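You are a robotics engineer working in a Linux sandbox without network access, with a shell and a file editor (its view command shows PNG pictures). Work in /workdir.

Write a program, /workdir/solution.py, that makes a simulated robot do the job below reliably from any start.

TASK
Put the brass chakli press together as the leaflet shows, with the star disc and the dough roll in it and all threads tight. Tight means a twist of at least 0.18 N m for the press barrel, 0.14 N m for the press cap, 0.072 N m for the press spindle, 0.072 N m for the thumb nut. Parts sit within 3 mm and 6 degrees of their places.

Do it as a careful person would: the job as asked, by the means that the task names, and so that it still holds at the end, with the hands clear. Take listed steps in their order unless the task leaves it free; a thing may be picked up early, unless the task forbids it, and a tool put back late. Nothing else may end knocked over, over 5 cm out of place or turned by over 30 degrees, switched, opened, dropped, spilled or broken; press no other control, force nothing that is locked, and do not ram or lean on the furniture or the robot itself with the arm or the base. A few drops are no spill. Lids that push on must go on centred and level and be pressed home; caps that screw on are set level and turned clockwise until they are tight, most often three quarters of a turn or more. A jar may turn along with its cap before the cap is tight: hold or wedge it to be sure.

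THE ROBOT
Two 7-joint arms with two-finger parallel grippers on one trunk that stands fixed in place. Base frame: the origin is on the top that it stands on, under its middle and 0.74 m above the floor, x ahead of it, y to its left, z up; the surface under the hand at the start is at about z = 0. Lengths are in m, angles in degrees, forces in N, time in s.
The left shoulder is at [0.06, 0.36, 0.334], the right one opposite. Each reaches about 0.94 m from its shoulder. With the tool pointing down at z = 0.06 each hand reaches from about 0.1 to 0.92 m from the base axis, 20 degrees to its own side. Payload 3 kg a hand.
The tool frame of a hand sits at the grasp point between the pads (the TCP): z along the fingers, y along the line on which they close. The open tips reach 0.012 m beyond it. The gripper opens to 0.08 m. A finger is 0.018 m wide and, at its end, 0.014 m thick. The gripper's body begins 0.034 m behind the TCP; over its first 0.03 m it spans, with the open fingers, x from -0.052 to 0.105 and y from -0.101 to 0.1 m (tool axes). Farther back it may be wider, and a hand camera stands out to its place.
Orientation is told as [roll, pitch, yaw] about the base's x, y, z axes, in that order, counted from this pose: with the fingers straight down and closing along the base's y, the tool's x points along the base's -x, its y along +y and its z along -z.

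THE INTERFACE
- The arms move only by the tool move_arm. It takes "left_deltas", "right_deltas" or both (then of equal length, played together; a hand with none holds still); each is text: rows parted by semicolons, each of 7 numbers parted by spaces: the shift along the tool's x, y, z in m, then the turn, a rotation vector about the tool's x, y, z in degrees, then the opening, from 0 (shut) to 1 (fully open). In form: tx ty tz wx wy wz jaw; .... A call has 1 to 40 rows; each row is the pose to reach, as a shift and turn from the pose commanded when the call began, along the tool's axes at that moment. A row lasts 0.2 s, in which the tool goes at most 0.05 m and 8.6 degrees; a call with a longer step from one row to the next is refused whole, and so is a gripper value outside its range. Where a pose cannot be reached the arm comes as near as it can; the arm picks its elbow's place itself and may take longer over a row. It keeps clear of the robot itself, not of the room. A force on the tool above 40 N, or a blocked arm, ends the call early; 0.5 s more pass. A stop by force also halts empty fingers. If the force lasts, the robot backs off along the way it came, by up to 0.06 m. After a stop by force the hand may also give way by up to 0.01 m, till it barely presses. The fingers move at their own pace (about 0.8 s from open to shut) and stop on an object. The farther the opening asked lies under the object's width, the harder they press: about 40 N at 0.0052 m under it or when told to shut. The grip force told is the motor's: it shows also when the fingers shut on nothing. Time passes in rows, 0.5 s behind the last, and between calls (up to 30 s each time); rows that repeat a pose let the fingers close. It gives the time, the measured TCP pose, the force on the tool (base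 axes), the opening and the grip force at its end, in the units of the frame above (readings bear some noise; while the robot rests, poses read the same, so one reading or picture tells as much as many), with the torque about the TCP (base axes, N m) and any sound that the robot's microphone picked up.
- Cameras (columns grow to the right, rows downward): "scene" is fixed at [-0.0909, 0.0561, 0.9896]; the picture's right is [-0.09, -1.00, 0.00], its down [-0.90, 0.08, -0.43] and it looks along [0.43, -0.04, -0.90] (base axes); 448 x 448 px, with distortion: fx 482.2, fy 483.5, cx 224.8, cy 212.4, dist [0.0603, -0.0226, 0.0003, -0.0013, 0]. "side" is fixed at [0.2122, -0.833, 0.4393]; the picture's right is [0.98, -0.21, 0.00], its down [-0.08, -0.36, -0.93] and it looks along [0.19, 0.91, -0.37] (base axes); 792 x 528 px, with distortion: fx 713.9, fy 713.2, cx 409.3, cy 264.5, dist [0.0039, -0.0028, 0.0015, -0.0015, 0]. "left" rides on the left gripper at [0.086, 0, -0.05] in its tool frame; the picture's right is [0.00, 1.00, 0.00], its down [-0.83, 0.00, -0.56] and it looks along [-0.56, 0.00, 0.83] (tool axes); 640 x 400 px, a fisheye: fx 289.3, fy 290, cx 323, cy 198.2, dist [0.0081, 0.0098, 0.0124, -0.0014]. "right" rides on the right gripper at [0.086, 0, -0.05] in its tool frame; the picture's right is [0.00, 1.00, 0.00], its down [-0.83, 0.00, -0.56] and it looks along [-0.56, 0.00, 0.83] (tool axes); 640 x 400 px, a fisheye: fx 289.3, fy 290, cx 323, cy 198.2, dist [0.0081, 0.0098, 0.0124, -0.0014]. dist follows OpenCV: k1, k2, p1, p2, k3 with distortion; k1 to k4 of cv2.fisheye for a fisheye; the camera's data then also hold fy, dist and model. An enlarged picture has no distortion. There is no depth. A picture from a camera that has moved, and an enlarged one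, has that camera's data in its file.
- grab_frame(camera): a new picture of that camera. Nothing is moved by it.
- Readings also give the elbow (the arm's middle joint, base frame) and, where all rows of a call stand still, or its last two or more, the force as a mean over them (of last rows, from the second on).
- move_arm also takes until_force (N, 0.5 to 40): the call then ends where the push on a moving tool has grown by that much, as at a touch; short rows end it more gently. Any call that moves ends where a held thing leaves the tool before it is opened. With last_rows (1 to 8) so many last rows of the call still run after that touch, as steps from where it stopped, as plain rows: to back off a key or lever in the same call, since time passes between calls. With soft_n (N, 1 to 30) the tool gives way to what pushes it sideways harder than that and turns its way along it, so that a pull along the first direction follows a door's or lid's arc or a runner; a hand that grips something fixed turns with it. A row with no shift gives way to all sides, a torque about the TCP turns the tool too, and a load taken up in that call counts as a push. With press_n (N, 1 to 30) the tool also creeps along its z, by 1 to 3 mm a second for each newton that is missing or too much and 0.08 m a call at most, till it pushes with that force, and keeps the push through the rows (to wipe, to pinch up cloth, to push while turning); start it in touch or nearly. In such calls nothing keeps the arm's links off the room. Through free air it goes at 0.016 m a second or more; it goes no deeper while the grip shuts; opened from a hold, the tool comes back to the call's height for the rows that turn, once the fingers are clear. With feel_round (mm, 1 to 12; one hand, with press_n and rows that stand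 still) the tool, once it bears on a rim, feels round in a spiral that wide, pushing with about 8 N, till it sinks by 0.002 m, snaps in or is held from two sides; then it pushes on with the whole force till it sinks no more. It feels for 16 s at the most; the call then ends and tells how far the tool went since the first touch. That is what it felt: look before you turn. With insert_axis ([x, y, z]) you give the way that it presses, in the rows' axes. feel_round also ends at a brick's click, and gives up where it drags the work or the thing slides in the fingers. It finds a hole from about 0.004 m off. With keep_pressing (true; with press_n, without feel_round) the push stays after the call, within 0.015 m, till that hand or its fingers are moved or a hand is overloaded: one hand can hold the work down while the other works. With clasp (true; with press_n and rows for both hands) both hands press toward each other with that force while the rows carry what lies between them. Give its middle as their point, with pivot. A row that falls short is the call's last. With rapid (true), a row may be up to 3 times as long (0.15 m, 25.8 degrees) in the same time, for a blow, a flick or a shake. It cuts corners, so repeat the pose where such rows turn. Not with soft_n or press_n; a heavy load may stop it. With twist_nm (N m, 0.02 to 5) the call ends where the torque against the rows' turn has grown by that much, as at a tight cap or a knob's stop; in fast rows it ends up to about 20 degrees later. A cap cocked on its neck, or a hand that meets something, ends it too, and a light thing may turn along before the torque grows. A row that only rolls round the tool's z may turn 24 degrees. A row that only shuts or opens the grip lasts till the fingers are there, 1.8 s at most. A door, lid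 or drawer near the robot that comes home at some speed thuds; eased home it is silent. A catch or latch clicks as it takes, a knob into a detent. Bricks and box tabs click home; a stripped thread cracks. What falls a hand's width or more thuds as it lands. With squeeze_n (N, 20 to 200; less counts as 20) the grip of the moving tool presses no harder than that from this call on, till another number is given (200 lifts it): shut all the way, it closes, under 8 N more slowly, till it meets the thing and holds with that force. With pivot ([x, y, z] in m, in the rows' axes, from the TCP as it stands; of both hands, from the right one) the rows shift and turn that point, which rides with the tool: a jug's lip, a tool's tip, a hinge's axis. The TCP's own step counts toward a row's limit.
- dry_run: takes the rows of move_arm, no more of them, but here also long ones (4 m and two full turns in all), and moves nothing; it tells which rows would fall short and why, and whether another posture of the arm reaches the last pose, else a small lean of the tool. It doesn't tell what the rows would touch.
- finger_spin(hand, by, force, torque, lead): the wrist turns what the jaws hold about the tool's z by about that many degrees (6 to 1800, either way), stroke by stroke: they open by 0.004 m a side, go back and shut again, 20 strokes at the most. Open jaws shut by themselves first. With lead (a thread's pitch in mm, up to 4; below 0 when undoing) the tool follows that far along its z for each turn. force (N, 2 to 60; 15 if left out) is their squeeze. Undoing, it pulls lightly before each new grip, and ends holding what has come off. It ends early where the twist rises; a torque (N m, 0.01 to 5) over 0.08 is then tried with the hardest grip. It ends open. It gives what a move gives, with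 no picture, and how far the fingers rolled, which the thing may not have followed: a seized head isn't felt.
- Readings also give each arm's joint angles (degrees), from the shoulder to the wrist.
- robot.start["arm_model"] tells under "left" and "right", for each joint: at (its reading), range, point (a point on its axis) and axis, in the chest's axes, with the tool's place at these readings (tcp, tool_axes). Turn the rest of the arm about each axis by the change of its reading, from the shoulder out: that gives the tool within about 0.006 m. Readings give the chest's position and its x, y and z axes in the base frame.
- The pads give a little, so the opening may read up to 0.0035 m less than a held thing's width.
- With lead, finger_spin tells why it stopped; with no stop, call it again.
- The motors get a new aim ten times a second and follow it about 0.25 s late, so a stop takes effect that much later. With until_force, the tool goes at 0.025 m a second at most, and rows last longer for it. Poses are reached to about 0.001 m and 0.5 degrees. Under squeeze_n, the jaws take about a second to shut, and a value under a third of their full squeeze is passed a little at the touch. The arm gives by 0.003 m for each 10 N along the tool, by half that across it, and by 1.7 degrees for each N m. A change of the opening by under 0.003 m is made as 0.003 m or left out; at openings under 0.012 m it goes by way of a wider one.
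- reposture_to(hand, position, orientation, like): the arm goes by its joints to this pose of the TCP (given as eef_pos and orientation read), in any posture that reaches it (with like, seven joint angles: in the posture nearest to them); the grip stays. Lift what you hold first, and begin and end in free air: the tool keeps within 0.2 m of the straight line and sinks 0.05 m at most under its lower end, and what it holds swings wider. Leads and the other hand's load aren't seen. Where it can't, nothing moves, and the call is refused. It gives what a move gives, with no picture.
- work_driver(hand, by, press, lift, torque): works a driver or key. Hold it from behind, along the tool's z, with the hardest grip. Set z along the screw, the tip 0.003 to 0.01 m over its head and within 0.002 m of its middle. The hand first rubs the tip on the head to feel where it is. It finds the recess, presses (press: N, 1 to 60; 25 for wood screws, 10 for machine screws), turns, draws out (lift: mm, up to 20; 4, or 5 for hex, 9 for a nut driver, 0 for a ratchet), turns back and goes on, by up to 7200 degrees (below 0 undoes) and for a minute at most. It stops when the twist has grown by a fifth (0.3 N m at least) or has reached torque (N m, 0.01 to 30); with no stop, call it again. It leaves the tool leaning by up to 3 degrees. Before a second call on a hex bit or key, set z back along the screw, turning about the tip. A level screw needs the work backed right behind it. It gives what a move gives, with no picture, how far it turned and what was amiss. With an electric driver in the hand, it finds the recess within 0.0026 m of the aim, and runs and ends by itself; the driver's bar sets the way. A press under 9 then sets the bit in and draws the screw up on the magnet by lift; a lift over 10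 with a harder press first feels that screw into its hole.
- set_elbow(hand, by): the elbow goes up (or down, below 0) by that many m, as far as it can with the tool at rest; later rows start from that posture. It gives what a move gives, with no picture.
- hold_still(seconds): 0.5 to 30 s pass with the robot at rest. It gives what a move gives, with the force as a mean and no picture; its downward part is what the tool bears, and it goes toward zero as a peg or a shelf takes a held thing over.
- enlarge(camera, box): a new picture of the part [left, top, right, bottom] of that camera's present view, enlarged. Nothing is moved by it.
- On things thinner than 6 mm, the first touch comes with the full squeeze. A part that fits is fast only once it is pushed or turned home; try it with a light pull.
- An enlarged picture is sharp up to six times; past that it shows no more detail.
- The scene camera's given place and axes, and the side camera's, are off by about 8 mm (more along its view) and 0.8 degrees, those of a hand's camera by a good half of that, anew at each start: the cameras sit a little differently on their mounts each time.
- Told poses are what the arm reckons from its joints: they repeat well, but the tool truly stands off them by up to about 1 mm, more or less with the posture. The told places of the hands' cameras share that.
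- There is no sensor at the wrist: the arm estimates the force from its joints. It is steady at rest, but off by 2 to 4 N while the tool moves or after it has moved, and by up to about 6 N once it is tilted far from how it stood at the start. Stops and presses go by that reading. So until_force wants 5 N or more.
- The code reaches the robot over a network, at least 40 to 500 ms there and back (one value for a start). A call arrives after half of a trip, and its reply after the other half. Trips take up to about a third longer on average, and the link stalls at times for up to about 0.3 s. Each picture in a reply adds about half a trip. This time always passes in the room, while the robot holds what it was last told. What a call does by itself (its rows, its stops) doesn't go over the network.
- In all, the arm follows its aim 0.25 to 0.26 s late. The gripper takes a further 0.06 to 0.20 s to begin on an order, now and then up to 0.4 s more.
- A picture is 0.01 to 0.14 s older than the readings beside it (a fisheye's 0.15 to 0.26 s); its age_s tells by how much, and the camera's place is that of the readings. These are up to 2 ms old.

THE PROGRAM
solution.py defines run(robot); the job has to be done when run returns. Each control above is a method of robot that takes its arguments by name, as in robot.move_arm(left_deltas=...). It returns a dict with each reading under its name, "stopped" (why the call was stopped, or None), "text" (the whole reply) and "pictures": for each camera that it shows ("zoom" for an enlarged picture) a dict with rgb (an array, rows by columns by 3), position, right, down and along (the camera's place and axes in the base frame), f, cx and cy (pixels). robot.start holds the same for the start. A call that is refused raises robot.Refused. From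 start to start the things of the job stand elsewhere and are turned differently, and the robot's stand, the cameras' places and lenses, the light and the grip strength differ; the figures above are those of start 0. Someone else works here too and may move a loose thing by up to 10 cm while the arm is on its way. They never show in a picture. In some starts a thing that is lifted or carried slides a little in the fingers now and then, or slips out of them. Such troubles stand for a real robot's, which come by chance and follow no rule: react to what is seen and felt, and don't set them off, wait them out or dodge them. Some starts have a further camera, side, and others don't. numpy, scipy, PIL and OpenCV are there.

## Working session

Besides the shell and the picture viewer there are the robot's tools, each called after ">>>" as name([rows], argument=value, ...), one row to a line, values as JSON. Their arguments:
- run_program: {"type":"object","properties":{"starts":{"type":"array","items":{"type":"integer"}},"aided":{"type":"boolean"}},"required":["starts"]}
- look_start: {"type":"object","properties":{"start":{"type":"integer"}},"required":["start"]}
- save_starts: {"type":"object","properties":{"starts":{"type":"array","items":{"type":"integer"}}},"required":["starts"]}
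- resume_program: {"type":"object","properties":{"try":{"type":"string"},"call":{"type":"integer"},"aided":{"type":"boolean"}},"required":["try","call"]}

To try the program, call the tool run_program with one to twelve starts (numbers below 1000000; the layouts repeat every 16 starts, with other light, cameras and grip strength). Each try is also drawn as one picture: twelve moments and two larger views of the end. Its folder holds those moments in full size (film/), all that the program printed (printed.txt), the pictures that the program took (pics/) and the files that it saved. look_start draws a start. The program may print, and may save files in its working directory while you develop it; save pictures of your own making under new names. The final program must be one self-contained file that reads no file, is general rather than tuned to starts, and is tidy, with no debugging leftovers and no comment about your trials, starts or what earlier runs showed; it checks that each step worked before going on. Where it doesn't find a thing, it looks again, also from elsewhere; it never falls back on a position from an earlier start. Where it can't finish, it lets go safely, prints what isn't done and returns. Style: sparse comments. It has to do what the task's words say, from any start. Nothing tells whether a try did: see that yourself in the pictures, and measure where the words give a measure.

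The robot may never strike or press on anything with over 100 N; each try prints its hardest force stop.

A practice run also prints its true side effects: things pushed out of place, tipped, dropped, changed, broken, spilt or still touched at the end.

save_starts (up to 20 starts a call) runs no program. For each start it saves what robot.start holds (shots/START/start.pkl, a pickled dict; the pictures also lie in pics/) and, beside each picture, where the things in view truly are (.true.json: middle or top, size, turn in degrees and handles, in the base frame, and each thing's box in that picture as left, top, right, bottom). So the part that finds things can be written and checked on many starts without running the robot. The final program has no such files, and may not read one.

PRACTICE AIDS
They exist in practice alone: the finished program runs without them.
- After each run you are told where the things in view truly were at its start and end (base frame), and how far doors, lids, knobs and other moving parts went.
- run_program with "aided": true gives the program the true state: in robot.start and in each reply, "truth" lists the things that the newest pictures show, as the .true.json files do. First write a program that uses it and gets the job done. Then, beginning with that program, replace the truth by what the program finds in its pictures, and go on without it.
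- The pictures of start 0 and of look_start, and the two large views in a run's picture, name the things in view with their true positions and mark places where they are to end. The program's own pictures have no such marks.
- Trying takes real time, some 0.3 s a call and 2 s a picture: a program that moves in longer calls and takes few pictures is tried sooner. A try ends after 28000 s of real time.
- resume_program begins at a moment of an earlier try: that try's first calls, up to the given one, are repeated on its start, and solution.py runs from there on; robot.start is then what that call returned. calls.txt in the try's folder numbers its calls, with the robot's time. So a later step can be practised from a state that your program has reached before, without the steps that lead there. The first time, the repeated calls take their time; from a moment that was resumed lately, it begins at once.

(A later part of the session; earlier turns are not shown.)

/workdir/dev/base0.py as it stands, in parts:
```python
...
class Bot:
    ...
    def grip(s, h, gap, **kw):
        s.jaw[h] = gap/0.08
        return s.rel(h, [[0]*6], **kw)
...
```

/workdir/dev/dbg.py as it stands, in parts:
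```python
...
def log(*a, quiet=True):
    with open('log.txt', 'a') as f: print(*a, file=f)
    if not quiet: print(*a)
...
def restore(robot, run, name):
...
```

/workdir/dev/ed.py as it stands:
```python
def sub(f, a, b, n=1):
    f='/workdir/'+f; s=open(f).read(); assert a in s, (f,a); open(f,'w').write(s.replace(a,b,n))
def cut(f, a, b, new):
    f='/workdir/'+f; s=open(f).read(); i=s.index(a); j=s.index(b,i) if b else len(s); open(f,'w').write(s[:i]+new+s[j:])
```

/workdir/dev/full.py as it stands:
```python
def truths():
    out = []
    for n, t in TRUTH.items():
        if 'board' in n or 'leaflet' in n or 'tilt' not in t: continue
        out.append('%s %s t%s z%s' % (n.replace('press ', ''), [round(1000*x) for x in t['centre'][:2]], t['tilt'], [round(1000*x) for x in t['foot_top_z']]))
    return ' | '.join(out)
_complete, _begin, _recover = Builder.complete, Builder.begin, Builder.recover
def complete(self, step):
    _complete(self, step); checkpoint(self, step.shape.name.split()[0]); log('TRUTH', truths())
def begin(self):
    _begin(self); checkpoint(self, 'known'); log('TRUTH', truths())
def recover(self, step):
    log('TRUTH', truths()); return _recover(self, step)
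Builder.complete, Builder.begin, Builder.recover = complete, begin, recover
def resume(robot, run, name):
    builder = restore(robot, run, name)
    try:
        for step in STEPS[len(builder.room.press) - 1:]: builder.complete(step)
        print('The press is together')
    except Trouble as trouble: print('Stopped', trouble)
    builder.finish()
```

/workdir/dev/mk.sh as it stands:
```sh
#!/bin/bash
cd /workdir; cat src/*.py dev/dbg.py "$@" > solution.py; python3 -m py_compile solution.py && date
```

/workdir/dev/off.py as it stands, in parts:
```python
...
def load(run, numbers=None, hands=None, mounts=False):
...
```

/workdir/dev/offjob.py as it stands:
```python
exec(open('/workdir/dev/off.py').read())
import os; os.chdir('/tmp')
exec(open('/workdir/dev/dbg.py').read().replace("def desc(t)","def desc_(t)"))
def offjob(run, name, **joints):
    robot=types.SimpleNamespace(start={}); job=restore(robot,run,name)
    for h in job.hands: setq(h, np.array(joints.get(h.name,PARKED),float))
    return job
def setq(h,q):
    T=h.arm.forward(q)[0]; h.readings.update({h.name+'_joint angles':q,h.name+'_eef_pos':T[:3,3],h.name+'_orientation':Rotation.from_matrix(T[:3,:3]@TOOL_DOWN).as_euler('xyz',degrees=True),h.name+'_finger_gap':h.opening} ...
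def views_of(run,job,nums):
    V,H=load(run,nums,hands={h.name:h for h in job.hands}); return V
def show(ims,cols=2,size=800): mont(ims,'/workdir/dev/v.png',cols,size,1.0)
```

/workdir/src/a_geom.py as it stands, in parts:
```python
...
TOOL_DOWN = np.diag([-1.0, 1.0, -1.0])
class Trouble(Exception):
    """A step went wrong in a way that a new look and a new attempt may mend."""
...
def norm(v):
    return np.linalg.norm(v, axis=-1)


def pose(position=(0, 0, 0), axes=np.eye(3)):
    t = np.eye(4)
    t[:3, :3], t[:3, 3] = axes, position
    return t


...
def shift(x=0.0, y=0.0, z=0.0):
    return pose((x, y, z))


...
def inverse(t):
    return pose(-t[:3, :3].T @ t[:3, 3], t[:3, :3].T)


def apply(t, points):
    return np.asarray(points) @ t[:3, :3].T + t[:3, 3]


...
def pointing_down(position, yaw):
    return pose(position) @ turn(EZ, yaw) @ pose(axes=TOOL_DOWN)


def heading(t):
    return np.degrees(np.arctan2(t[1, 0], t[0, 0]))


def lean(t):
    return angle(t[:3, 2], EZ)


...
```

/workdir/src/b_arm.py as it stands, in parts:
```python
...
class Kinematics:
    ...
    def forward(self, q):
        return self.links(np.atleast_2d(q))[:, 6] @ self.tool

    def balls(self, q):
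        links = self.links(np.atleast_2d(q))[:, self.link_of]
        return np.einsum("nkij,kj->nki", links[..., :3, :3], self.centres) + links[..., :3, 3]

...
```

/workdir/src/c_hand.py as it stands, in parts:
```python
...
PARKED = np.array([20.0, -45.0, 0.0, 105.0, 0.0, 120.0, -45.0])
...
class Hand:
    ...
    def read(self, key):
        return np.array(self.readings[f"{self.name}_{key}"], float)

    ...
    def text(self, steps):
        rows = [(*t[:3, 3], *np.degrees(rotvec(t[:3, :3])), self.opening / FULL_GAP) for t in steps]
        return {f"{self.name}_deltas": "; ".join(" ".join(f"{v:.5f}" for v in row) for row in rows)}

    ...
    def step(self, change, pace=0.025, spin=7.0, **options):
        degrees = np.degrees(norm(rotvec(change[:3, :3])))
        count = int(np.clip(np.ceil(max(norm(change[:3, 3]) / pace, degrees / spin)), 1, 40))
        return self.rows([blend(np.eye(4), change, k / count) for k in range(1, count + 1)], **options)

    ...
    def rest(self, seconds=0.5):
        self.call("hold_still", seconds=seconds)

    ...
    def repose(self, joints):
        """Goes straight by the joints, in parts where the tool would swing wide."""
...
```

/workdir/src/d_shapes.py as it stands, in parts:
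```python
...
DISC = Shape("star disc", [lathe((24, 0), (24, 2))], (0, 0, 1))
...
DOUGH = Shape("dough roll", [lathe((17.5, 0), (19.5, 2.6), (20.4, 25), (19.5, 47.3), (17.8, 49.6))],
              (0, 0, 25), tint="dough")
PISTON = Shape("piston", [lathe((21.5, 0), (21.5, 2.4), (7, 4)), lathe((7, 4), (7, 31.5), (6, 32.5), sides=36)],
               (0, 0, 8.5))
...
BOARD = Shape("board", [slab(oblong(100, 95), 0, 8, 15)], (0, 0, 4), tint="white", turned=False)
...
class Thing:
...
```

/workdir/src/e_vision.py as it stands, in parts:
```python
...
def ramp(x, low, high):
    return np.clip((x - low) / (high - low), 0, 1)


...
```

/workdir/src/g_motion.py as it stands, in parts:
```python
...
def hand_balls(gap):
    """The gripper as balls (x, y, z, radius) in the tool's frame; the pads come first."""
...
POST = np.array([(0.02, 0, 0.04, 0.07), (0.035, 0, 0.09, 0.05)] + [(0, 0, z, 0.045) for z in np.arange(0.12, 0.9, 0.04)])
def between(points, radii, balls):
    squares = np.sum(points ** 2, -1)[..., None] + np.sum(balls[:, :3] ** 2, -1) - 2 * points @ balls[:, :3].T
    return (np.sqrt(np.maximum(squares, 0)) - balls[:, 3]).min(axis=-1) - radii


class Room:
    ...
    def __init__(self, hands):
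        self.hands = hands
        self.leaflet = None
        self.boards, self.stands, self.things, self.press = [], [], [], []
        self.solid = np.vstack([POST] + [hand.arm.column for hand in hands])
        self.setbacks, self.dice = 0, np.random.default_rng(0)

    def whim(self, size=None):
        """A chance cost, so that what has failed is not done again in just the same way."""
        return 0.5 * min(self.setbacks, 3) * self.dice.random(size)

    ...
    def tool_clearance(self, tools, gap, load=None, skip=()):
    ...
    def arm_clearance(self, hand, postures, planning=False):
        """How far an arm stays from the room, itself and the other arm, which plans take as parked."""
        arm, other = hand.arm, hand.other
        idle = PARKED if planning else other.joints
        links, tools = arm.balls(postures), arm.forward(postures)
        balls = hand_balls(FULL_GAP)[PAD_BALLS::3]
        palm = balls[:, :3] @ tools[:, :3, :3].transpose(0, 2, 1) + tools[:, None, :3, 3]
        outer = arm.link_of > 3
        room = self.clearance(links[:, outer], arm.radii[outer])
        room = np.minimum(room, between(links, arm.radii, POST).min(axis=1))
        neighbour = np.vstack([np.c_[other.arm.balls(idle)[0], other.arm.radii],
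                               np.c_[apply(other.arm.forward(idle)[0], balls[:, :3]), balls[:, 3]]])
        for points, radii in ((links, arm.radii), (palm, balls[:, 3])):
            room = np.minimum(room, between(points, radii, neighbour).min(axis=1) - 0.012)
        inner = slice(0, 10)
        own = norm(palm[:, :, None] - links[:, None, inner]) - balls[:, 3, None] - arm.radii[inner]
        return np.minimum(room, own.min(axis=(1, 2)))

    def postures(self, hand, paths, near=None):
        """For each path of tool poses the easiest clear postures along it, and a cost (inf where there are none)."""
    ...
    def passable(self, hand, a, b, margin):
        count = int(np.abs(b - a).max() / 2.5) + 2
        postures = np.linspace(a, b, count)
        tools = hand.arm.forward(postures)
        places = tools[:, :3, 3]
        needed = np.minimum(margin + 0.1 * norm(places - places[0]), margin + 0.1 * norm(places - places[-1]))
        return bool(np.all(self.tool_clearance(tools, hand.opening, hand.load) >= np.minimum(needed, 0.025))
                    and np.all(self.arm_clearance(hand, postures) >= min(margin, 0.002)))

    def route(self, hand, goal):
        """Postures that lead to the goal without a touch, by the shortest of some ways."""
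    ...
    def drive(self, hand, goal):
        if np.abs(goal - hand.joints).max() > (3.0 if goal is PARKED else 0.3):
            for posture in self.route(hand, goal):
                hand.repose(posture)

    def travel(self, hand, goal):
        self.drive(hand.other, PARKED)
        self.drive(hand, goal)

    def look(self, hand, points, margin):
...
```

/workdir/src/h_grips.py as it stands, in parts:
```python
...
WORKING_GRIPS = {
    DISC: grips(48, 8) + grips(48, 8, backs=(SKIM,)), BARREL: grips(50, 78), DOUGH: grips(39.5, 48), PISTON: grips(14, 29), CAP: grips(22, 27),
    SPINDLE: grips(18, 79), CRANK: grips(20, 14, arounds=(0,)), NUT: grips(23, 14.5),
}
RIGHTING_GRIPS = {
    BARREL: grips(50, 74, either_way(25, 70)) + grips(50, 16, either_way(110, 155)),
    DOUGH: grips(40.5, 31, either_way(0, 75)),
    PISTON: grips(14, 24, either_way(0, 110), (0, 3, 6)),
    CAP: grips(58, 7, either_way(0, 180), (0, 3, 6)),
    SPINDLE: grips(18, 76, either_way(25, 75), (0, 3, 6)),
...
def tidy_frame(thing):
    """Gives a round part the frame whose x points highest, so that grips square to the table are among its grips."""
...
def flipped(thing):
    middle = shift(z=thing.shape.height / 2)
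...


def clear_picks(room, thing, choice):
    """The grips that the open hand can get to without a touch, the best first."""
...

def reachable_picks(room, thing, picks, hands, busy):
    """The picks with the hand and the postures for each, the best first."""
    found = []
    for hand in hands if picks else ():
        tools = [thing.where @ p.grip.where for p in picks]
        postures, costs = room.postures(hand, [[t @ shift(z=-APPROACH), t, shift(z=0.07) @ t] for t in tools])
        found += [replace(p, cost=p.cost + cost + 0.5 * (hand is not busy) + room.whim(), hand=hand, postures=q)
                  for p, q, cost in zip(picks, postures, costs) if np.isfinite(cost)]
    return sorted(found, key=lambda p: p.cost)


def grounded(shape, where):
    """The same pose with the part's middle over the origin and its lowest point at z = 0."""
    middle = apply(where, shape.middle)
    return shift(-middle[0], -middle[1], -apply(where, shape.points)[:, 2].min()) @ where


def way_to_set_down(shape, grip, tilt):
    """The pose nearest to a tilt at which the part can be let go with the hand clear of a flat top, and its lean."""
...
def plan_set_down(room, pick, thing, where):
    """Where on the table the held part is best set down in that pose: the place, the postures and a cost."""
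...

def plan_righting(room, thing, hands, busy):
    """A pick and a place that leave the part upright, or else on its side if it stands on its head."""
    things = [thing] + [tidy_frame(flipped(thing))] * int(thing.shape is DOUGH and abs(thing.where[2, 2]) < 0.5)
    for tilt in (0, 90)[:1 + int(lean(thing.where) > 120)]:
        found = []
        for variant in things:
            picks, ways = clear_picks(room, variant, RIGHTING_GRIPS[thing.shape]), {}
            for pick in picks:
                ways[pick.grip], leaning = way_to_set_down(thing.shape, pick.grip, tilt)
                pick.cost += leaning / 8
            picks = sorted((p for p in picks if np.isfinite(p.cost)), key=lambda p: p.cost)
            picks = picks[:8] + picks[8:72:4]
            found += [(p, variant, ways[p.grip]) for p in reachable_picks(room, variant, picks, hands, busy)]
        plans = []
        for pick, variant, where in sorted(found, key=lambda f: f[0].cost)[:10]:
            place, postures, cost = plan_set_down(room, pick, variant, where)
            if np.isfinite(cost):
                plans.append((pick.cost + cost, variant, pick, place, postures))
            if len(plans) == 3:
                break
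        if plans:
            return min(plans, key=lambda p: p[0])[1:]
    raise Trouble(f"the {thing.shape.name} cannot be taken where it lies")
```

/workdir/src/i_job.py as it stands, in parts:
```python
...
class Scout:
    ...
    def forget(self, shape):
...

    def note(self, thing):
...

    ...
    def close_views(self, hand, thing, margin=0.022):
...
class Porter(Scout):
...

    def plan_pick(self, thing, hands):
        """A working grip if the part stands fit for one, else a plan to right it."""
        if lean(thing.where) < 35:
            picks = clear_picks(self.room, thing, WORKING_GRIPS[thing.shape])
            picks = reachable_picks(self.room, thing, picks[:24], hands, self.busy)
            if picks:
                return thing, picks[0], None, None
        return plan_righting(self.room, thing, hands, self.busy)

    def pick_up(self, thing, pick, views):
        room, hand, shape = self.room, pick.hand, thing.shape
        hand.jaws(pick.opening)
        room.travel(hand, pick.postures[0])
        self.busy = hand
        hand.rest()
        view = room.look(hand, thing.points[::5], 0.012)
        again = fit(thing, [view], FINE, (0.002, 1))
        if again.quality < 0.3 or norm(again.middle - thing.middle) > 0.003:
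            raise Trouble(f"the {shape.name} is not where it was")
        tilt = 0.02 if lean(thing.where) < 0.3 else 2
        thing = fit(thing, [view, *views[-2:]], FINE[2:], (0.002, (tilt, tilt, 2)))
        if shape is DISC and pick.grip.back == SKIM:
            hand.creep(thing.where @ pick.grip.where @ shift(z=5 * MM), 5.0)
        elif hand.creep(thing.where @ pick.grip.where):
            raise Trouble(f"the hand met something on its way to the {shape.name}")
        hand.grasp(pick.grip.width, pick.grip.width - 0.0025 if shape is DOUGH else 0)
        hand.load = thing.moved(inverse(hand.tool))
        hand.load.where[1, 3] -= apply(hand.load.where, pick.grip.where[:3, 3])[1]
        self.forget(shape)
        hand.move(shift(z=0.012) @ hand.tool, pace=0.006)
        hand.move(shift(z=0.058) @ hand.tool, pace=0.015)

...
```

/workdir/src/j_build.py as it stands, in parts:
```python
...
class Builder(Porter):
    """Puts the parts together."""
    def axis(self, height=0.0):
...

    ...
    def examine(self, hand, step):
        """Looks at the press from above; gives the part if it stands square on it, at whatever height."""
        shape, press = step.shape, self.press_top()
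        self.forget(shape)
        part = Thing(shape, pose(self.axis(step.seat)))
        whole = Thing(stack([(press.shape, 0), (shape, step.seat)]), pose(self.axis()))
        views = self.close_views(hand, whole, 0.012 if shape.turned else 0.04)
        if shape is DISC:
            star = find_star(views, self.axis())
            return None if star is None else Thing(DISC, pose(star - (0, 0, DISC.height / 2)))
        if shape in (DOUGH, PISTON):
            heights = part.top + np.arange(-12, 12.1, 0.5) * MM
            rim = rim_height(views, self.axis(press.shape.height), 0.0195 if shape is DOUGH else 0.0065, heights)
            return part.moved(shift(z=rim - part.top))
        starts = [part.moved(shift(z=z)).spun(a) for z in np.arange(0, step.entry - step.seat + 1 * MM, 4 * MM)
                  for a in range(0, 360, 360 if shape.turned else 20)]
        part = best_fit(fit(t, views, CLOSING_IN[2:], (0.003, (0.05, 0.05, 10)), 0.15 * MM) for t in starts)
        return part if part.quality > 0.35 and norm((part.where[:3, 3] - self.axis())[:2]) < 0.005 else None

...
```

```bash
cd /workdir && cat > dev/t18.py <<'EOF'
exec(open('/workdir/dev/offjob.py').read())
job=offjob('029_start1','dough'); room=job.room; L,R=job.hands
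print(L.arm.low,L.arm.high)
t=job.note(Thing(PISTON,shift(0.2896,0.4318,0.0089)))
picks=clear_picks(room,t,WORKING_GRIPS[PISTON]); print(len(picks),[(p.grip.around,round(p.cost,1)) for p in picks])
for h in (L,R):
  tools=np.array([t.where@p.grip.where for p in picks[:24]])
  for name,T in (('appr',tools@shift(z=-0.05)),('at',tools),('lift',shift(z=0.07)@tools)):
    q,s=h.arm.postures(T); print(h.name,name,np.isfinite(s).any(1).sum())
    for i in np.flatnonzero(np.isfinite(s).any(1))[:3]:
        k=s[i].argmin(); print('   ',np.round(q[i,k]),round(s[i,k],2),room.arm_clearance(h,q[i,k][None],True))
job=offjob('029_start0','dough'); room=job.room; L,R=job.hands
t=job.note(Thing(PISTON,shift(0.1613,0.2519,0.0094)))
picks=clear_picks(room,t,WORKING_GRIPS[PISTON]); print(len(picks),[(p.grip.around,round(p.cost,1)) for p in picks])
for p in reachable_picks(room,t,picks[:24],job.hands,R): print(p.hand.name,p.grip.around,round(p.cost,1),np.round(p.postures[0]),room.arm_clearance(p.hand,p.postures,True),room.tool_clearance(p.hand.arm.forward(p.postures),0.08,skip=[PISTON,BOARD]))
EOF
python3 dev/t18.py; grep -n "reposture" runs/029_start0/calls.txt | sed -n '/^31[89]:/p' ; sed -n '316,321p' runs/029_start0/calls.txt | cut -c1-400
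```

```text
[-164.  -99. -164.    6. -164.  -33. -209.] [164.  99. 164. 174. 164. 179. 119.]
48 [(210, np.float64(-0.0)), (285, np.float64(-0.0)), (0, np.float64(0.0)), (15, np.float64(0.0)), (30, np.float64(0.0)), (45, np.float64(0.0)), (60, np.float64(0.0)), (75, np.float64(0.0)), (90, np.float64(0.0)), (105, np.float64(0.0)), (120, np.float64(0.0)), (135, np.float64(0.0)), (150, np.float64(0.0)), (165, np.float64(0.0)), (180, np.float64(0.0)), (195, np.float64(0.0)), (225, np.float64(0.0)), (255, np.float64(0.0)), (270, np.float64(0.0)), (300, np.float64(0.0)), (315, np.float64(0.0)), (330, np.float64(0.0)), (345, np.float64(0.0)), (240, np.float64(0.0)), (45, np.float64(1.8)), (135, np.float64(1.8)), (225, np.float64(1.8)), (315, np.float64(1.8)), (0, np.float64(1.8)), (90, np.float64(1.8)), (180, np.float64(1.8)), (270, np.float64(1.8)), (210, np.float64(1.8)), (30, np.float64(1.8)), (60, np.float64(1.8)), (120, np.float64(1.8)), (150, np.float64(1.8)), (300, np.float64(1.8)), (330, np.float64(1.8)), (240, np.float64(1.8)), (15, np.float64(1.8)), (75, np.float64(1.8)), (105, np.float64(1.8)), (165, np.float64(1.8)), (195, np.float64(1.8)), (255, np.float64(1.8)), (345, np.float64(1.8)), (285, np.float64(1.8))]
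left appr 0
left at 24
    [ -26.   11.  -12.  169.  -88.   -2. -100.] 4.03 [0.0243]
    [-25.  11. -13. 169. -88.  -3. -25.] 3.99 [0.0241]
    [  3.  11.   1. 169.  89.  -0. -85.] 3.93 [0.0682]
left lift 0
right appr 0
right at 0
right lift 0
2 [(135, np.float64(0.2)), (135, np.float64(1.8))]
right 135 2.1 [ 66.  33.  15. 111. -14.  37. -45.] [0.0156 0.0202 0.0163] [0.0075 0.0071 0.0064]
right 135 3.7 [ 66.  33.  15. 111. -14.  37. -45.] [0.0156 0.0202 0.0163] [0.0075 0.0071 0.0064]
318:318 545.5 s reposture_to
316 541.2 s enlarge
317 542.8 s move_arm
318 545.5 s reposture_to
319 546.8 s move_arm
320 549.5 s reposture_to
321 550.8 s hold_still
```

```bash
cd /workdir && cat > dev/e17.py <<'EOF'
def run(robot):
    job = restore(robot, '029_start0', 'dough'); L, R = job.hands; room = job.room
    R.opening = 0.03
    out = []
    def probe(h, a, b, yaw, label):
        goals = [pointing_down(np.array(a) + (np.array(b) - a) * k / 38, yaw) for k in range(39)]
        steps = [inverse(h.tool) @ g for g in goals]
        r = robot.dry_run(**h.text(steps))
        log(label, a, b, yaw, r['text'][:700])
        out.append((h.name, label, goals, r))
    for yaw in (135, -45, 45, -135):
        for z in (0.04, 0.09, 0.2):
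            probe(R, (0.24, 0.17, z), (0.1, 0.32, z), yaw, 'col')
    for yaw in (0, 90, 180):
        for z in (0.04, 0.2):
            probe(R, (0.28, 0.0, z), (0.06, 0.0, z), yaw, 'post')
    pickle.dump(out, open('dry.pkl', 'wb'))
EOF
dev/mk.sh dev/e17.py
```

```text
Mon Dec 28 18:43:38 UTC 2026
```

>>> resume_program(try="runs/029_start0", call=318)

```text
start 0: the program ran to its end; ended at 550 s after 18 calls; force stops 0; side effects: none; picture: runs/030_start0/film.png
truly, at the start (base frame, m): press ring middle [0.235, 0.03, 0.007], turned -90.0 degrees; star disc middle [0.315, 0.245, 0.023], turned -90.0 degrees; dough roll middle [0.247, 0.306, 0.033], turned 145.0 degrees; press piston middle [0.161, 0.252, 0.025], turned -11.0 degrees; press crank middle [0.167, -0.167, 0.03], turned -45.0 degrees; press barrel middle [0.331, -0.097, 0.033], turned -56.0 degrees; press cap middle [0.335, -0.295, 0.019], turned -16.0 degrees; press spindle middle [0.286, -0.245, 0.059], turned 74.0 degrees; thumb nut middle [0.269, -0.284, 0.017], turned 121.0 degrees; chakli press leaflet middle [0.521, 0.031, 0.133], turned -89.0 degrees; sieve disc middle [0.315, 0.175, 0.023], turned -90.0 degrees; ribbon disc middle [0.315, 0.315, 0.023], turned -90.0 degrees; white crank board middle [0.251, -0.168, 0.022], turned -106.0 degrees; white disc board middle [0.255, 0.245, 0.011], turned -90.0 degrees
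truly, at the end (base frame, m): press ring middle [0.286, 0.055, 0.007], turned -69.0 degrees; star disc middle [0.286, 0.056, 0.004], turned 175.0 degrees; dough roll middle [0.288, 0.054, 0.03], turned -19.0 degrees; press piston middle [0.161, 0.252, 0.025], turned -11.0 degrees; press crank middle [0.167, -0.167, 0.03], turned -45.0 degrees; press barrel middle [0.286, 0.055, 0.05], turned 142.0 degrees; press cap middle [0.335, -0.295, 0.019], turned -16.0 degrees; press spindle middle [0.286, -0.245, 0.059], turned 74.0 degrees; thumb nut middle [0.269, -0.284, 0.017], turned 121.0 degrees; ribbon disc middle [0.315, 0.315, 0.023], turned -90.0 degrees; sieve disc middle [0.315, 0.175, 0.023], turned -90.0 degrees; white disc board middle [0.255, 0.245, 0.011], turned -90.0 degrees; chakli press leaflet middle [0.521, 0.031, 0.133], turned -89.0 degrees; checked cloth middle [0.471, 0.495, 0.018], its own corners [[0.506, 0.396, 0.001], [0.409, 0.438, 0.001], [0.365, 0.445, 0.002], [0.53, 0.635, 0.004]], 29% lying open
```

```bash
cd /workdir && cut -c1-420 runs/030_start0/log.txt
```

```text
col (0.24, 0.17, 0.04) (0.1, 0.32, 0.04) 135 right hand would fall short: row 21, 22, 23, 24, 25, 26, 27, 28, 29, 30, 31, 32, 33, 34, 35, 36, 37, 38, 39 (row 21: the arm would meet the robot's body; short by 0.003 m and 0.0 degrees; no clear posture reaches the last pose from here)
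col (0.24, 0.17, 0.09) (0.1, 0.32, 0.09) 135 right hand would fall short: row 21, 22, 23, 24, 25, 26, 27, 28, 29, 30, 31, 32, 33, 34, 35, 36, 37, 38, 39 (row 21: the arm would meet the robot's body; short by 0.003 m and 0.0 degrees; no clear posture reaches the last pose from here)
col (0.24, 0.17, 0.2) (0.1, 0.32, 0.2) 135 right hand would fall short: row 28, 29, 30, 31, 32, 33, 34, 35, 36, 37, 38, 39 (row 28: the arm would meet the other arm; short by 0.005 m and 0.0 degrees; no clear posture reaches the last pose from here)
col (0.24, 0.17, 0.04) (0.1, 0.32, 0.04) -45 right hand would fall short: row 11, 12, 13, 14, 15, 16, 17, 18, 19, 20, 21, 22, 23, 24, 25, 26, 27, 28, 29, 30, 31, 32, 33, 34, 35, 36, 37, 38, 39 (row 11: the arm would meet the robot's body; short by 0.006 m and 0.0 degrees; no clear posture reaches the last pose from here)
col (0.24, 0.17, 0.09) (0.1, 0.32, 0.09) -45 right hand would fall short: row 12, 13, 14, 15, 16, 17, 18, 19, 20, 21, 22, 23, 24, 25, 26, 27, 28, 29, 30, 31, 32, 33, 34, 35, 36, 37, 38, 39 (row 12: the arm would meet the robot's body; short by 0.005 m and 0.0 degrees; no clear posture reaches the last pose from here)
col (0.24, 0.17, 0.2) (0.1, 0.32, 0.2) -45 right hand would fall short: row 24, 25, 26, 27, 28, 29, 30, 31, 32, 33, 34, 35, 36, 37, 38, 39 (row 24: the arm would meet the other arm; short by 0.005 m and 0.0 degrees; no clear posture reaches the last pose from here)
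col (0.24, 0.17, 0.04) (0.1, 0.32, 0.04) 45 right hand would fall short: row 12, 13, 14, 15, 16, 17, 18, 19, 20, 21, 22, 23, 24, 25, 26, 27, 28, 29, 30, 31, 32, 33, 34, 35, 36, 37, 38, 39 (row 12: the arm would meet the robot's body; short by 0.007 m and 0.0 degrees; no clear posture reaches the last pose from here)
col (0.24, 0.17, 0.09) (0.1, 0.32, 0.09) 45 right hand would fall short: row 12, 13, 14, 15, 16, 17, 18, 19, 20, 21, 22, 23, 24, 25, 26, 27, 28, 29, 30, 31, 32, 33, 34, 35, 36, 37, 38, 39 (row 12: the arm would meet the robot's body; short by 0.004 m and 0.0 degrees; no clear posture reaches the last pose from here)
col (0.24, 0.17, 0.2) (0.1, 0.32, 0.2) 45 right hand would fall short: row 19, 20, 21, 22, 23, 24, 25, 26, 27, 28, 29, 30, 31, 32, 33, 34, 35, 36, 37, 38, 39 (row 19: the arm would meet the other arm; short by 0.007 m and 0.0 degrees; no clear posture reaches the last pose from here)
col (0.24, 0.17, 0.04) (0.1, 0.32, 0.04) -135 right hand would fall short: row 13, 14, 15, 16, 17, 18, 19, 20, 21, 22, 23, 24, 25, 26, 27, 28, 29, 30, 31, 32, 33, 34, 35, 36, 37, 38, 39 (row 13: the arm would meet the robot's body; short by 0.008 m and 0.0 degrees; no clear posture reaches the last pose from here)
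col (0.24, 0.17, 0.09) (0.1, 0.32, 0.09) -135 right hand would fall short: row 13, 14, 15, 16, 17, 18, 19, 20, 21, 22, 23, 24, 25, 26, 27, 28, 29, 30, 31, 32, 33, 34, 35, 36, 37, 38, 39 (row 13: the arm would meet the robot's body; short by 0.008 m and 0.0 degrees; no clear posture reaches the last pose from here)
col (0.24, 0.17, 0.2) (0.1, 0.32, 0.2) -135 right hand would fall short: row 19, 20, 21, 22, 23, 24, 25, 26, 27, 28, 29, 30, 31, 32, 33, 34, 35, 36, 37, 38, 39 (row 19: the arm would meet the other arm; short by 0.003 m and 0.0 degrees; no clear posture reaches the last pose from here)
post (0.28, 0.0, 0.04) (0.06, 0.0, 0.04) 0 right hand would fall short: row 1, 2, 3, 4, 5, 6, 7, 8, 9, 10, 11, 12, 13, 14, 15, 16, 17, 18, 19, 20, 21, 22, 23, 24, 25, 26, 27, 28, 29, 30, 31, 32, 33, 34, 35, 36, 37, 38, 39 (row 1: joint 7 at its end (1 is at the shoulder); short by 0.082 m and 40.0 degrees; no clear posture reaches the last pose from here)
post (0.28, 0.0, 0.2) (0.06, 0.0, 0.2) 0 right hand would fall short: row 1, 2, 3, 4, 5, 6, 7, 8, 9, 10, 11, 12, 13, 14, 15, 16, 17, 18, 19, 20, 21, 22, 23, 24, 25, 26, 27, 28, 29, 30, 31, 32, 33, 34, 35, 36, 37, 38, 39 (row 1: joint 2, 7 at its end (1 is at the shoulder); short by 0.059 m and 39.0 degrees; no clear posture reaches the last pose from here; it does with the tool turned by [-21.0, 21.0, 0.0] degrees ab
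post (0.28, 0.0, 0.04) (0.06, 0.0, 0.04) 90 right hand would fall short: row 27, 28, 29, 30, 31, 32, 33, 34, 35, 36, 37, 38, 39 (row 27: the arm would meet the robot's body; short by 0.004 m and 0.0 degrees; no clear posture reaches the last pose from here)
post (0.28, 0.0, 0.2) (0.06, 0.0, 0.2) 90 right hand would fall short: row 35, 36, 37, 38, 39 (row 35: the arm would meet the robot's body; short by 0.004 m and 0.0 degrees; no clear posture reaches the last pose from here; it does with the tool turned by [-21.0, 21.0, 0.0] degrees about the base axes)
post (0.28, 0.0, 0.04) (0.06, 0.0, 0.04) 180 right hand would fall short: row 36, 37, 38, 39 (row 36: the arm would meet the robot's body; short by 0.008 m and 0.0 degrees; no clear posture reaches the last pose from here)
post (0.28, 0.0, 0.2) (0.06, 0.0, 0.2) 180 every row is in reach
```

```bash
cd /workdir && cat > dev/t19.py <<'EOF'
exec(open('/workdir/dev/offjob.py').read())
import re
job=offjob('029_start0','dough'); room=job.room; L,R=job.hands
for name,label,goals,r in pickle.load(open('/workdir/runs/030_start0/dry.pkl','rb')):
    m=re.search(r'\(row (\d+): the arm would',r['text'])
    if not m: continue
    T=goals[int(m.group(1))-1]; b=hand_balls(0.03); P=apply(T,b[:,:3])
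    d=between(P,b[:,3],room.solid); i=d.argmin()
    q,s=R.arm.postures([T]); q=q[0,s[0].argmin()]
    links=R.arm.balls(q)[0]; dl=between(links[10:],R.arm.radii[10:],np.vstack([POST,L.arm.column]))
    print(label,np.round(T[:3,3],3),round(heading(T@pose(axes=TOOL_DOWN))),'hand %.3f at'%d[i],np.round(b[i]*1000),'arm %.3f ball %d'%(dl.min(),dl.argmin()+10), 'dist to col axis %.3f'%norm(T[:2,3]-(0.06,0.36)))
EOF
python3 dev/t19.py
```

```text
col [0.166 0.249 0.04 ] 135 hand 0.013 at [ -40.  -35. -135.   28.] arm 0.026 ball 18 dist to col axis 0.154
col [0.166 0.249 0.09 ] 135 hand 0.013 at [ -40.  -35. -135.   28.] arm 0.026 ball 17 dist to col axis 0.154
col [0.141 0.277 0.2  ] 135 hand -0.022 at [ -40.  -35. -135.   28.] arm -0.009 ball 16 dist to col axis 0.116
col [0.203 0.209 0.04 ] -45 hand 0.013 at [ 93.   0. -61.  25.] arm 0.019 ball 10 dist to col axis 0.208
col [0.199 0.213 0.09 ] -45 hand 0.007 at [ 93.   0. -61.  25.] arm 0.012 ball 10 dist to col axis 0.202
col [0.155 0.261 0.2  ] -45 hand -0.054 at [ 93.   0. -61.  25.] arm 0.003 ball 10 dist to col axis 0.138
col [0.199 0.213 0.04 ] 45 hand 0.023 at [-12.  84. -78.  18.] arm 0.037 ball 11 dist to col axis 0.202
col [0.199 0.213 0.09 ] 45 hand 0.023 at [-12.  84. -78.  18.] arm 0.031 ball 11 dist to col axis 0.202
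col [0.174 0.241 0.2  ] 45 hand -0.015 at [-12.  84. -78.  18.] arm 0.011 ball 11 dist to col axis 0.165
col [0.196 0.217 0.04 ] -135 hand 0.017 at [ 11. -84. -78.  18.] arm 0.046 ball 11 dist to col axis 0.197
col [0.196 0.217 0.09 ] -135 hand 0.017 at [ 11. -84. -78.  18.] arm 0.038 ball 11 dist to col axis 0.197
col [0.174 0.241 0.2  ] -135 hand -0.015 at [ 11. -84. -78.  18.] arm 0.014 ball 11 dist to col axis 0.165
post [0.129 0.    0.04 ] 90 hand -0.052 at [ 11.  84. -55.  18.] arm 0.034 ball 16 dist to col axis 0.367
post [0.083 0.    0.2  ] 90 hand -0.052 at [ 11.  84. -78.  18.] arm -0.037 ball 15 dist to col axis 0.361
post [0.077 0.    0.04 ] 180 hand -0.058 at [-34.   0. -55.  18.] arm -0.018 ball 18 dist to col axis 0.360
```

```bash
cd /workdir
python3 - <<'EOF'
exec(open('/workdir/dev/ed.py').read())
sub('src/g_motion.py','''        self.solid = np.vstack([POST] + [hand.arm.column for hand in hands])
''','''        feet = [(*hand.arm.shoulder[:2], z, 0.104) for hand in hands for z in np.arange(0.0, 0.19, 0.03)]
        self.solid = np.vstack([POST, feet] + [hand.arm.column for hand in hands])
        self.barred = {hand: [] for hand in hands}
''')
sub('src/g_motion.py','''        inner = slice(0, 10)
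''','''        for posture in self.barred[hand]:
            room = np.where(np.abs(postures - posture).max(axis=1) < 4, -1, room)
        inner = slice(0, 10)
''')
sub('src/g_motion.py','''        return bool(np.all(self.tool_clearance(tools, hand.opening, hand.load) >= np.minimum(needed, 0.025))
''','''        return bool(places[:, 2].min() > min(places[0, 2], places[-1, 2], 0.35) - 0.02
                    and np.all(self.tool_clearance(tools, hand.opening, hand.load) >= np.minimum(needed, 0.025))
''')
sub('src/g_motion.py','''            for posture in self.route(hand, goal):
                hand.repose(posture)
''','''            for posture in self.route(hand, goal):
                try:
                    hand.repose(posture)
                except Trouble:
                    self.barred[hand] += [posture] * (posture is not PARKED)
                    raise
''')
cut('src/h_grips.py','def plan_righting',None,'''def plan_righting(room, thing, hands, busy):
    """A pick and a place that leave the part upright, or else on its side if it stands on its head."""
    things = [thing] + [tidy_frame(flipped(thing))] * int(thing.shape is DOUGH and abs(thing.where[2, 2]) < 0.5)
    for tilt in (0, 90)[:1 + int(lean(thing.where) > 120)]:
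        choices = []
        for variant in things:
            picks, ways = clear_picks(room, variant, RIGHTING_GRIPS[thing.shape]), {}
            for pick in picks:
                ways[pick.grip], leaning = way_to_set_down(thing.shape, pick.grip, tilt)
                pick.cost += leaning / 8
            choices.append((variant, sorted((p for p in picks if np.isfinite(p.cost)), key=lambda p: p.cost), ways))
        for batch in range(4):
            found = [(p, variant, ways[p.grip]) for variant, picks, ways in choices
                     for p in reachable_picks(room, variant, sampled(picks, batch), hands, busy)]
            plans = []
            for pick, variant, where in sorted(found, key=lambda f: f[0].cost)[:10]:
                place, postures, cost = plan_set_down(room, pick, variant, where)
                if np.isfinite(cost):
                    plans.append((pick.cost + cost, variant, pick, place, postures))
                if len(plans) == 3:
                    break
            if plans:
                return min(plans, key=lambda p: p[0])[1:]
    raise Trouble(f"the {thing.shape.name} cannot be taken where it lies")
''')
sub('src/h_grips.py','def grounded(','''def sampled(picks, batch):
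    """One of four batches, each with some of the best picks and some from all over the rest."""
    return picks[batch:32:4] + picks[32 + batch::max(4, len(picks) // 32)]


def grounded(''')
sub('src/h_grips.py','''def reachable_picks(room, thing, picks, hands, busy):
    """The picks with the hand and the postures for each, the best first."""
    found = []
    for hand in hands if picks else ():
''','''def reachable_picks(room, thing, picks, hands):
    """The picks with the hand and the postures for each, the best first. hands tells each hand's handicap."""
    found = []
    for hand, handicap in hands.items() if picks else ():
''')
sub('src/h_grips.py','0.5 * (hand is not busy) + room.whim()','handicap + room.whim()')
sub('src/h_grips.py','def plan_righting(room, thing, hands, busy):','def plan_righting(room, thing, hands):')
sub('src/h_grips.py','sampled(picks, batch), hands, busy)]','sampled(picks, batch), hands)]')
cut('src/i_job.py','    def plan_pick','    def pick_up','''    def plan_pick(self, thing, hands):
        """A working grip if the part stands fit for one, else a plan to right it and bring it nearer.

        An arm whose shoulder is near the press would have to fold up too far to work there.
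        """
        hands = {hand: 0.5 * (hand is not self.busy) for hand in hands}
        apart = {hand: norm((self.room.press[0].where[:3, 3] - hand.arm.shoulder)[:2]) for hand in hands}
        able = {hand: cost + 3 * ramp(apart[hand], 0.45, 0.33) for hand, cost in hands.items()
                if apart[hand] > 0.33 or thing.shape is DISC}
        if lean(thing.where) < 35:
            picks = clear_picks(self.room, thing, WORKING_GRIPS[thing.shape])
            for batch in (picks[:24], picks[24:]):
                for pick in reachable_picks(self.room, thing, batch, able):
                    return thing, pick, None, None
        return plan_righting(self.room, thing, hands)

''')
sub('src/j_build.py','''        self.forget(shape)
        part = Thing(shape, pose(self.axis(step.seat)))
''','''        part = self.note(Thing(shape, pose(self.axis(step.seat))))
''')
sub('src/j_build.py','''        views = self.close_views(hand, whole, 0.012 if shape.turned else 0.04)
''','''        views = self.close_views(hand, whole, 0.012 if shape.turned else 0.04)
        self.forget(shape)
''')
EOF
cat > dev/known.py <<'EOF'
def run(robot):
    b = Builder(robot); b.begin()
EOF
dev/mk.sh dev/full.py dev/known.py; python3 - <<'EOF'
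import json,glob
for s in range(16):
    T={t['name']:t for f in glob.glob(f'/workdir/shots/{s}/pics/*.true.json') for t in json.load(open(f))['things']}
    print(s,' '.join('%s(%d,%d)'%(n.split()[-1] if 'disc' not in n else 'star',1000*t['centre'][0],1000*t['centre'][1]) for n,t in T.items() if n.startswith(('press','star','dough','thumb'))))
EOF
```

```text
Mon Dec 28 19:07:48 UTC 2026
0 ring(235,30) star(315,245) roll(247,306) piston(161,252) crank(167,-167) barrel(331,-97) cap(335,-295) spindle(286,-245) nut(269,-284)
1 ring(285,130) star(365,345) roll(249,357) piston(290,432) crank(227,-101) barrel(338,-219) cap(238,6) spindle(360,-150) nut(282,-212)
2 ring(285,30) star(366,252) roll(301,283) piston(305,367) crank(176,-249) barrel(450,-104) cap(276,-76) spindle(360,-250) nut(403,-230)
3 ring(285,30) star(365,254) roll(232,316) piston(304,284) crank(252,-252) barrel(353,-91) cap(211,-161) spindle(366,-251) nut(241,-314)
4 ring(285,30) star(365,245) roll(278,282) piston(249,353) crank(190,-248) barrel(325,-109) cap(204,-97) spindle(360,-250) nut(394,-48)
5 ring(285,30) star(365,245) roll(277,426) piston(188,284) crank(240,-316) barrel(314,-81) cap(224,-127) spindle(360,-250) nut(430,-132)
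6 ring(235,80) star(315,295) roll(205,240) piston(212,301) crank(350,-79) barrel(266,-211) cap(212,-74) spindle(327,-171) nut(136,-126)
7 ring(285,30) star(365,245) roll(148,254) piston(268,253) crank(270,-251) barrel(411,-296) cap(226,-112) spindle(360,-250) nut(203,-270)
8 ring(235,-20) star(315,195) roll(205,140) piston(244,294) crank(402,-187) barrel(233,-128) cap(141,-216) spindle(310,-300) nut(332,-344)
9 ring(285,30) star(365,245) roll(212,251) piston(284,273) crank(306,-337) barrel(400,-101) cap(232,-165) spindle(360,-250) nut(436,-169)
10 ring(285,-20) star(365,195) roll(128,213) piston(282,327) crank(215,-272) barrel(401,-203) cap(198,-155) spindle(360,-300) nut(331,-153)
11 ring(235,-20) star(315,195) roll(237,372) piston(139,222) crank(251,-318) barrel(404,-268) cap(154,-234) spindle(310,-300) nut(158,-167)
12 ring(285,30) star(365,245) roll(279,235) piston(229,332) crank(401,-197) barrel(387,-121) cap(245,-130) spindle(360,-250) nut(228,-230)
13 ring(285,30) star(365,245) roll(255,190) piston(226,339) crank(331,-285) barrel(377,-64) cap(237,-122) spindle(383,-239) nut(316,-312)
14 ring(285,-70) star(365,145) roll(270,313) piston(287,217) crank(256,-366) barrel(373,-194) cap(268,-187) spindle(360,-349) nut(409,-327)
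15 ring(285,30) star(365,245) roll(289,276) piston(258,350) crank(284,-261) barrel(389,-196) cap(212,-132) spindle(360,-250) nut(293,-125)
```

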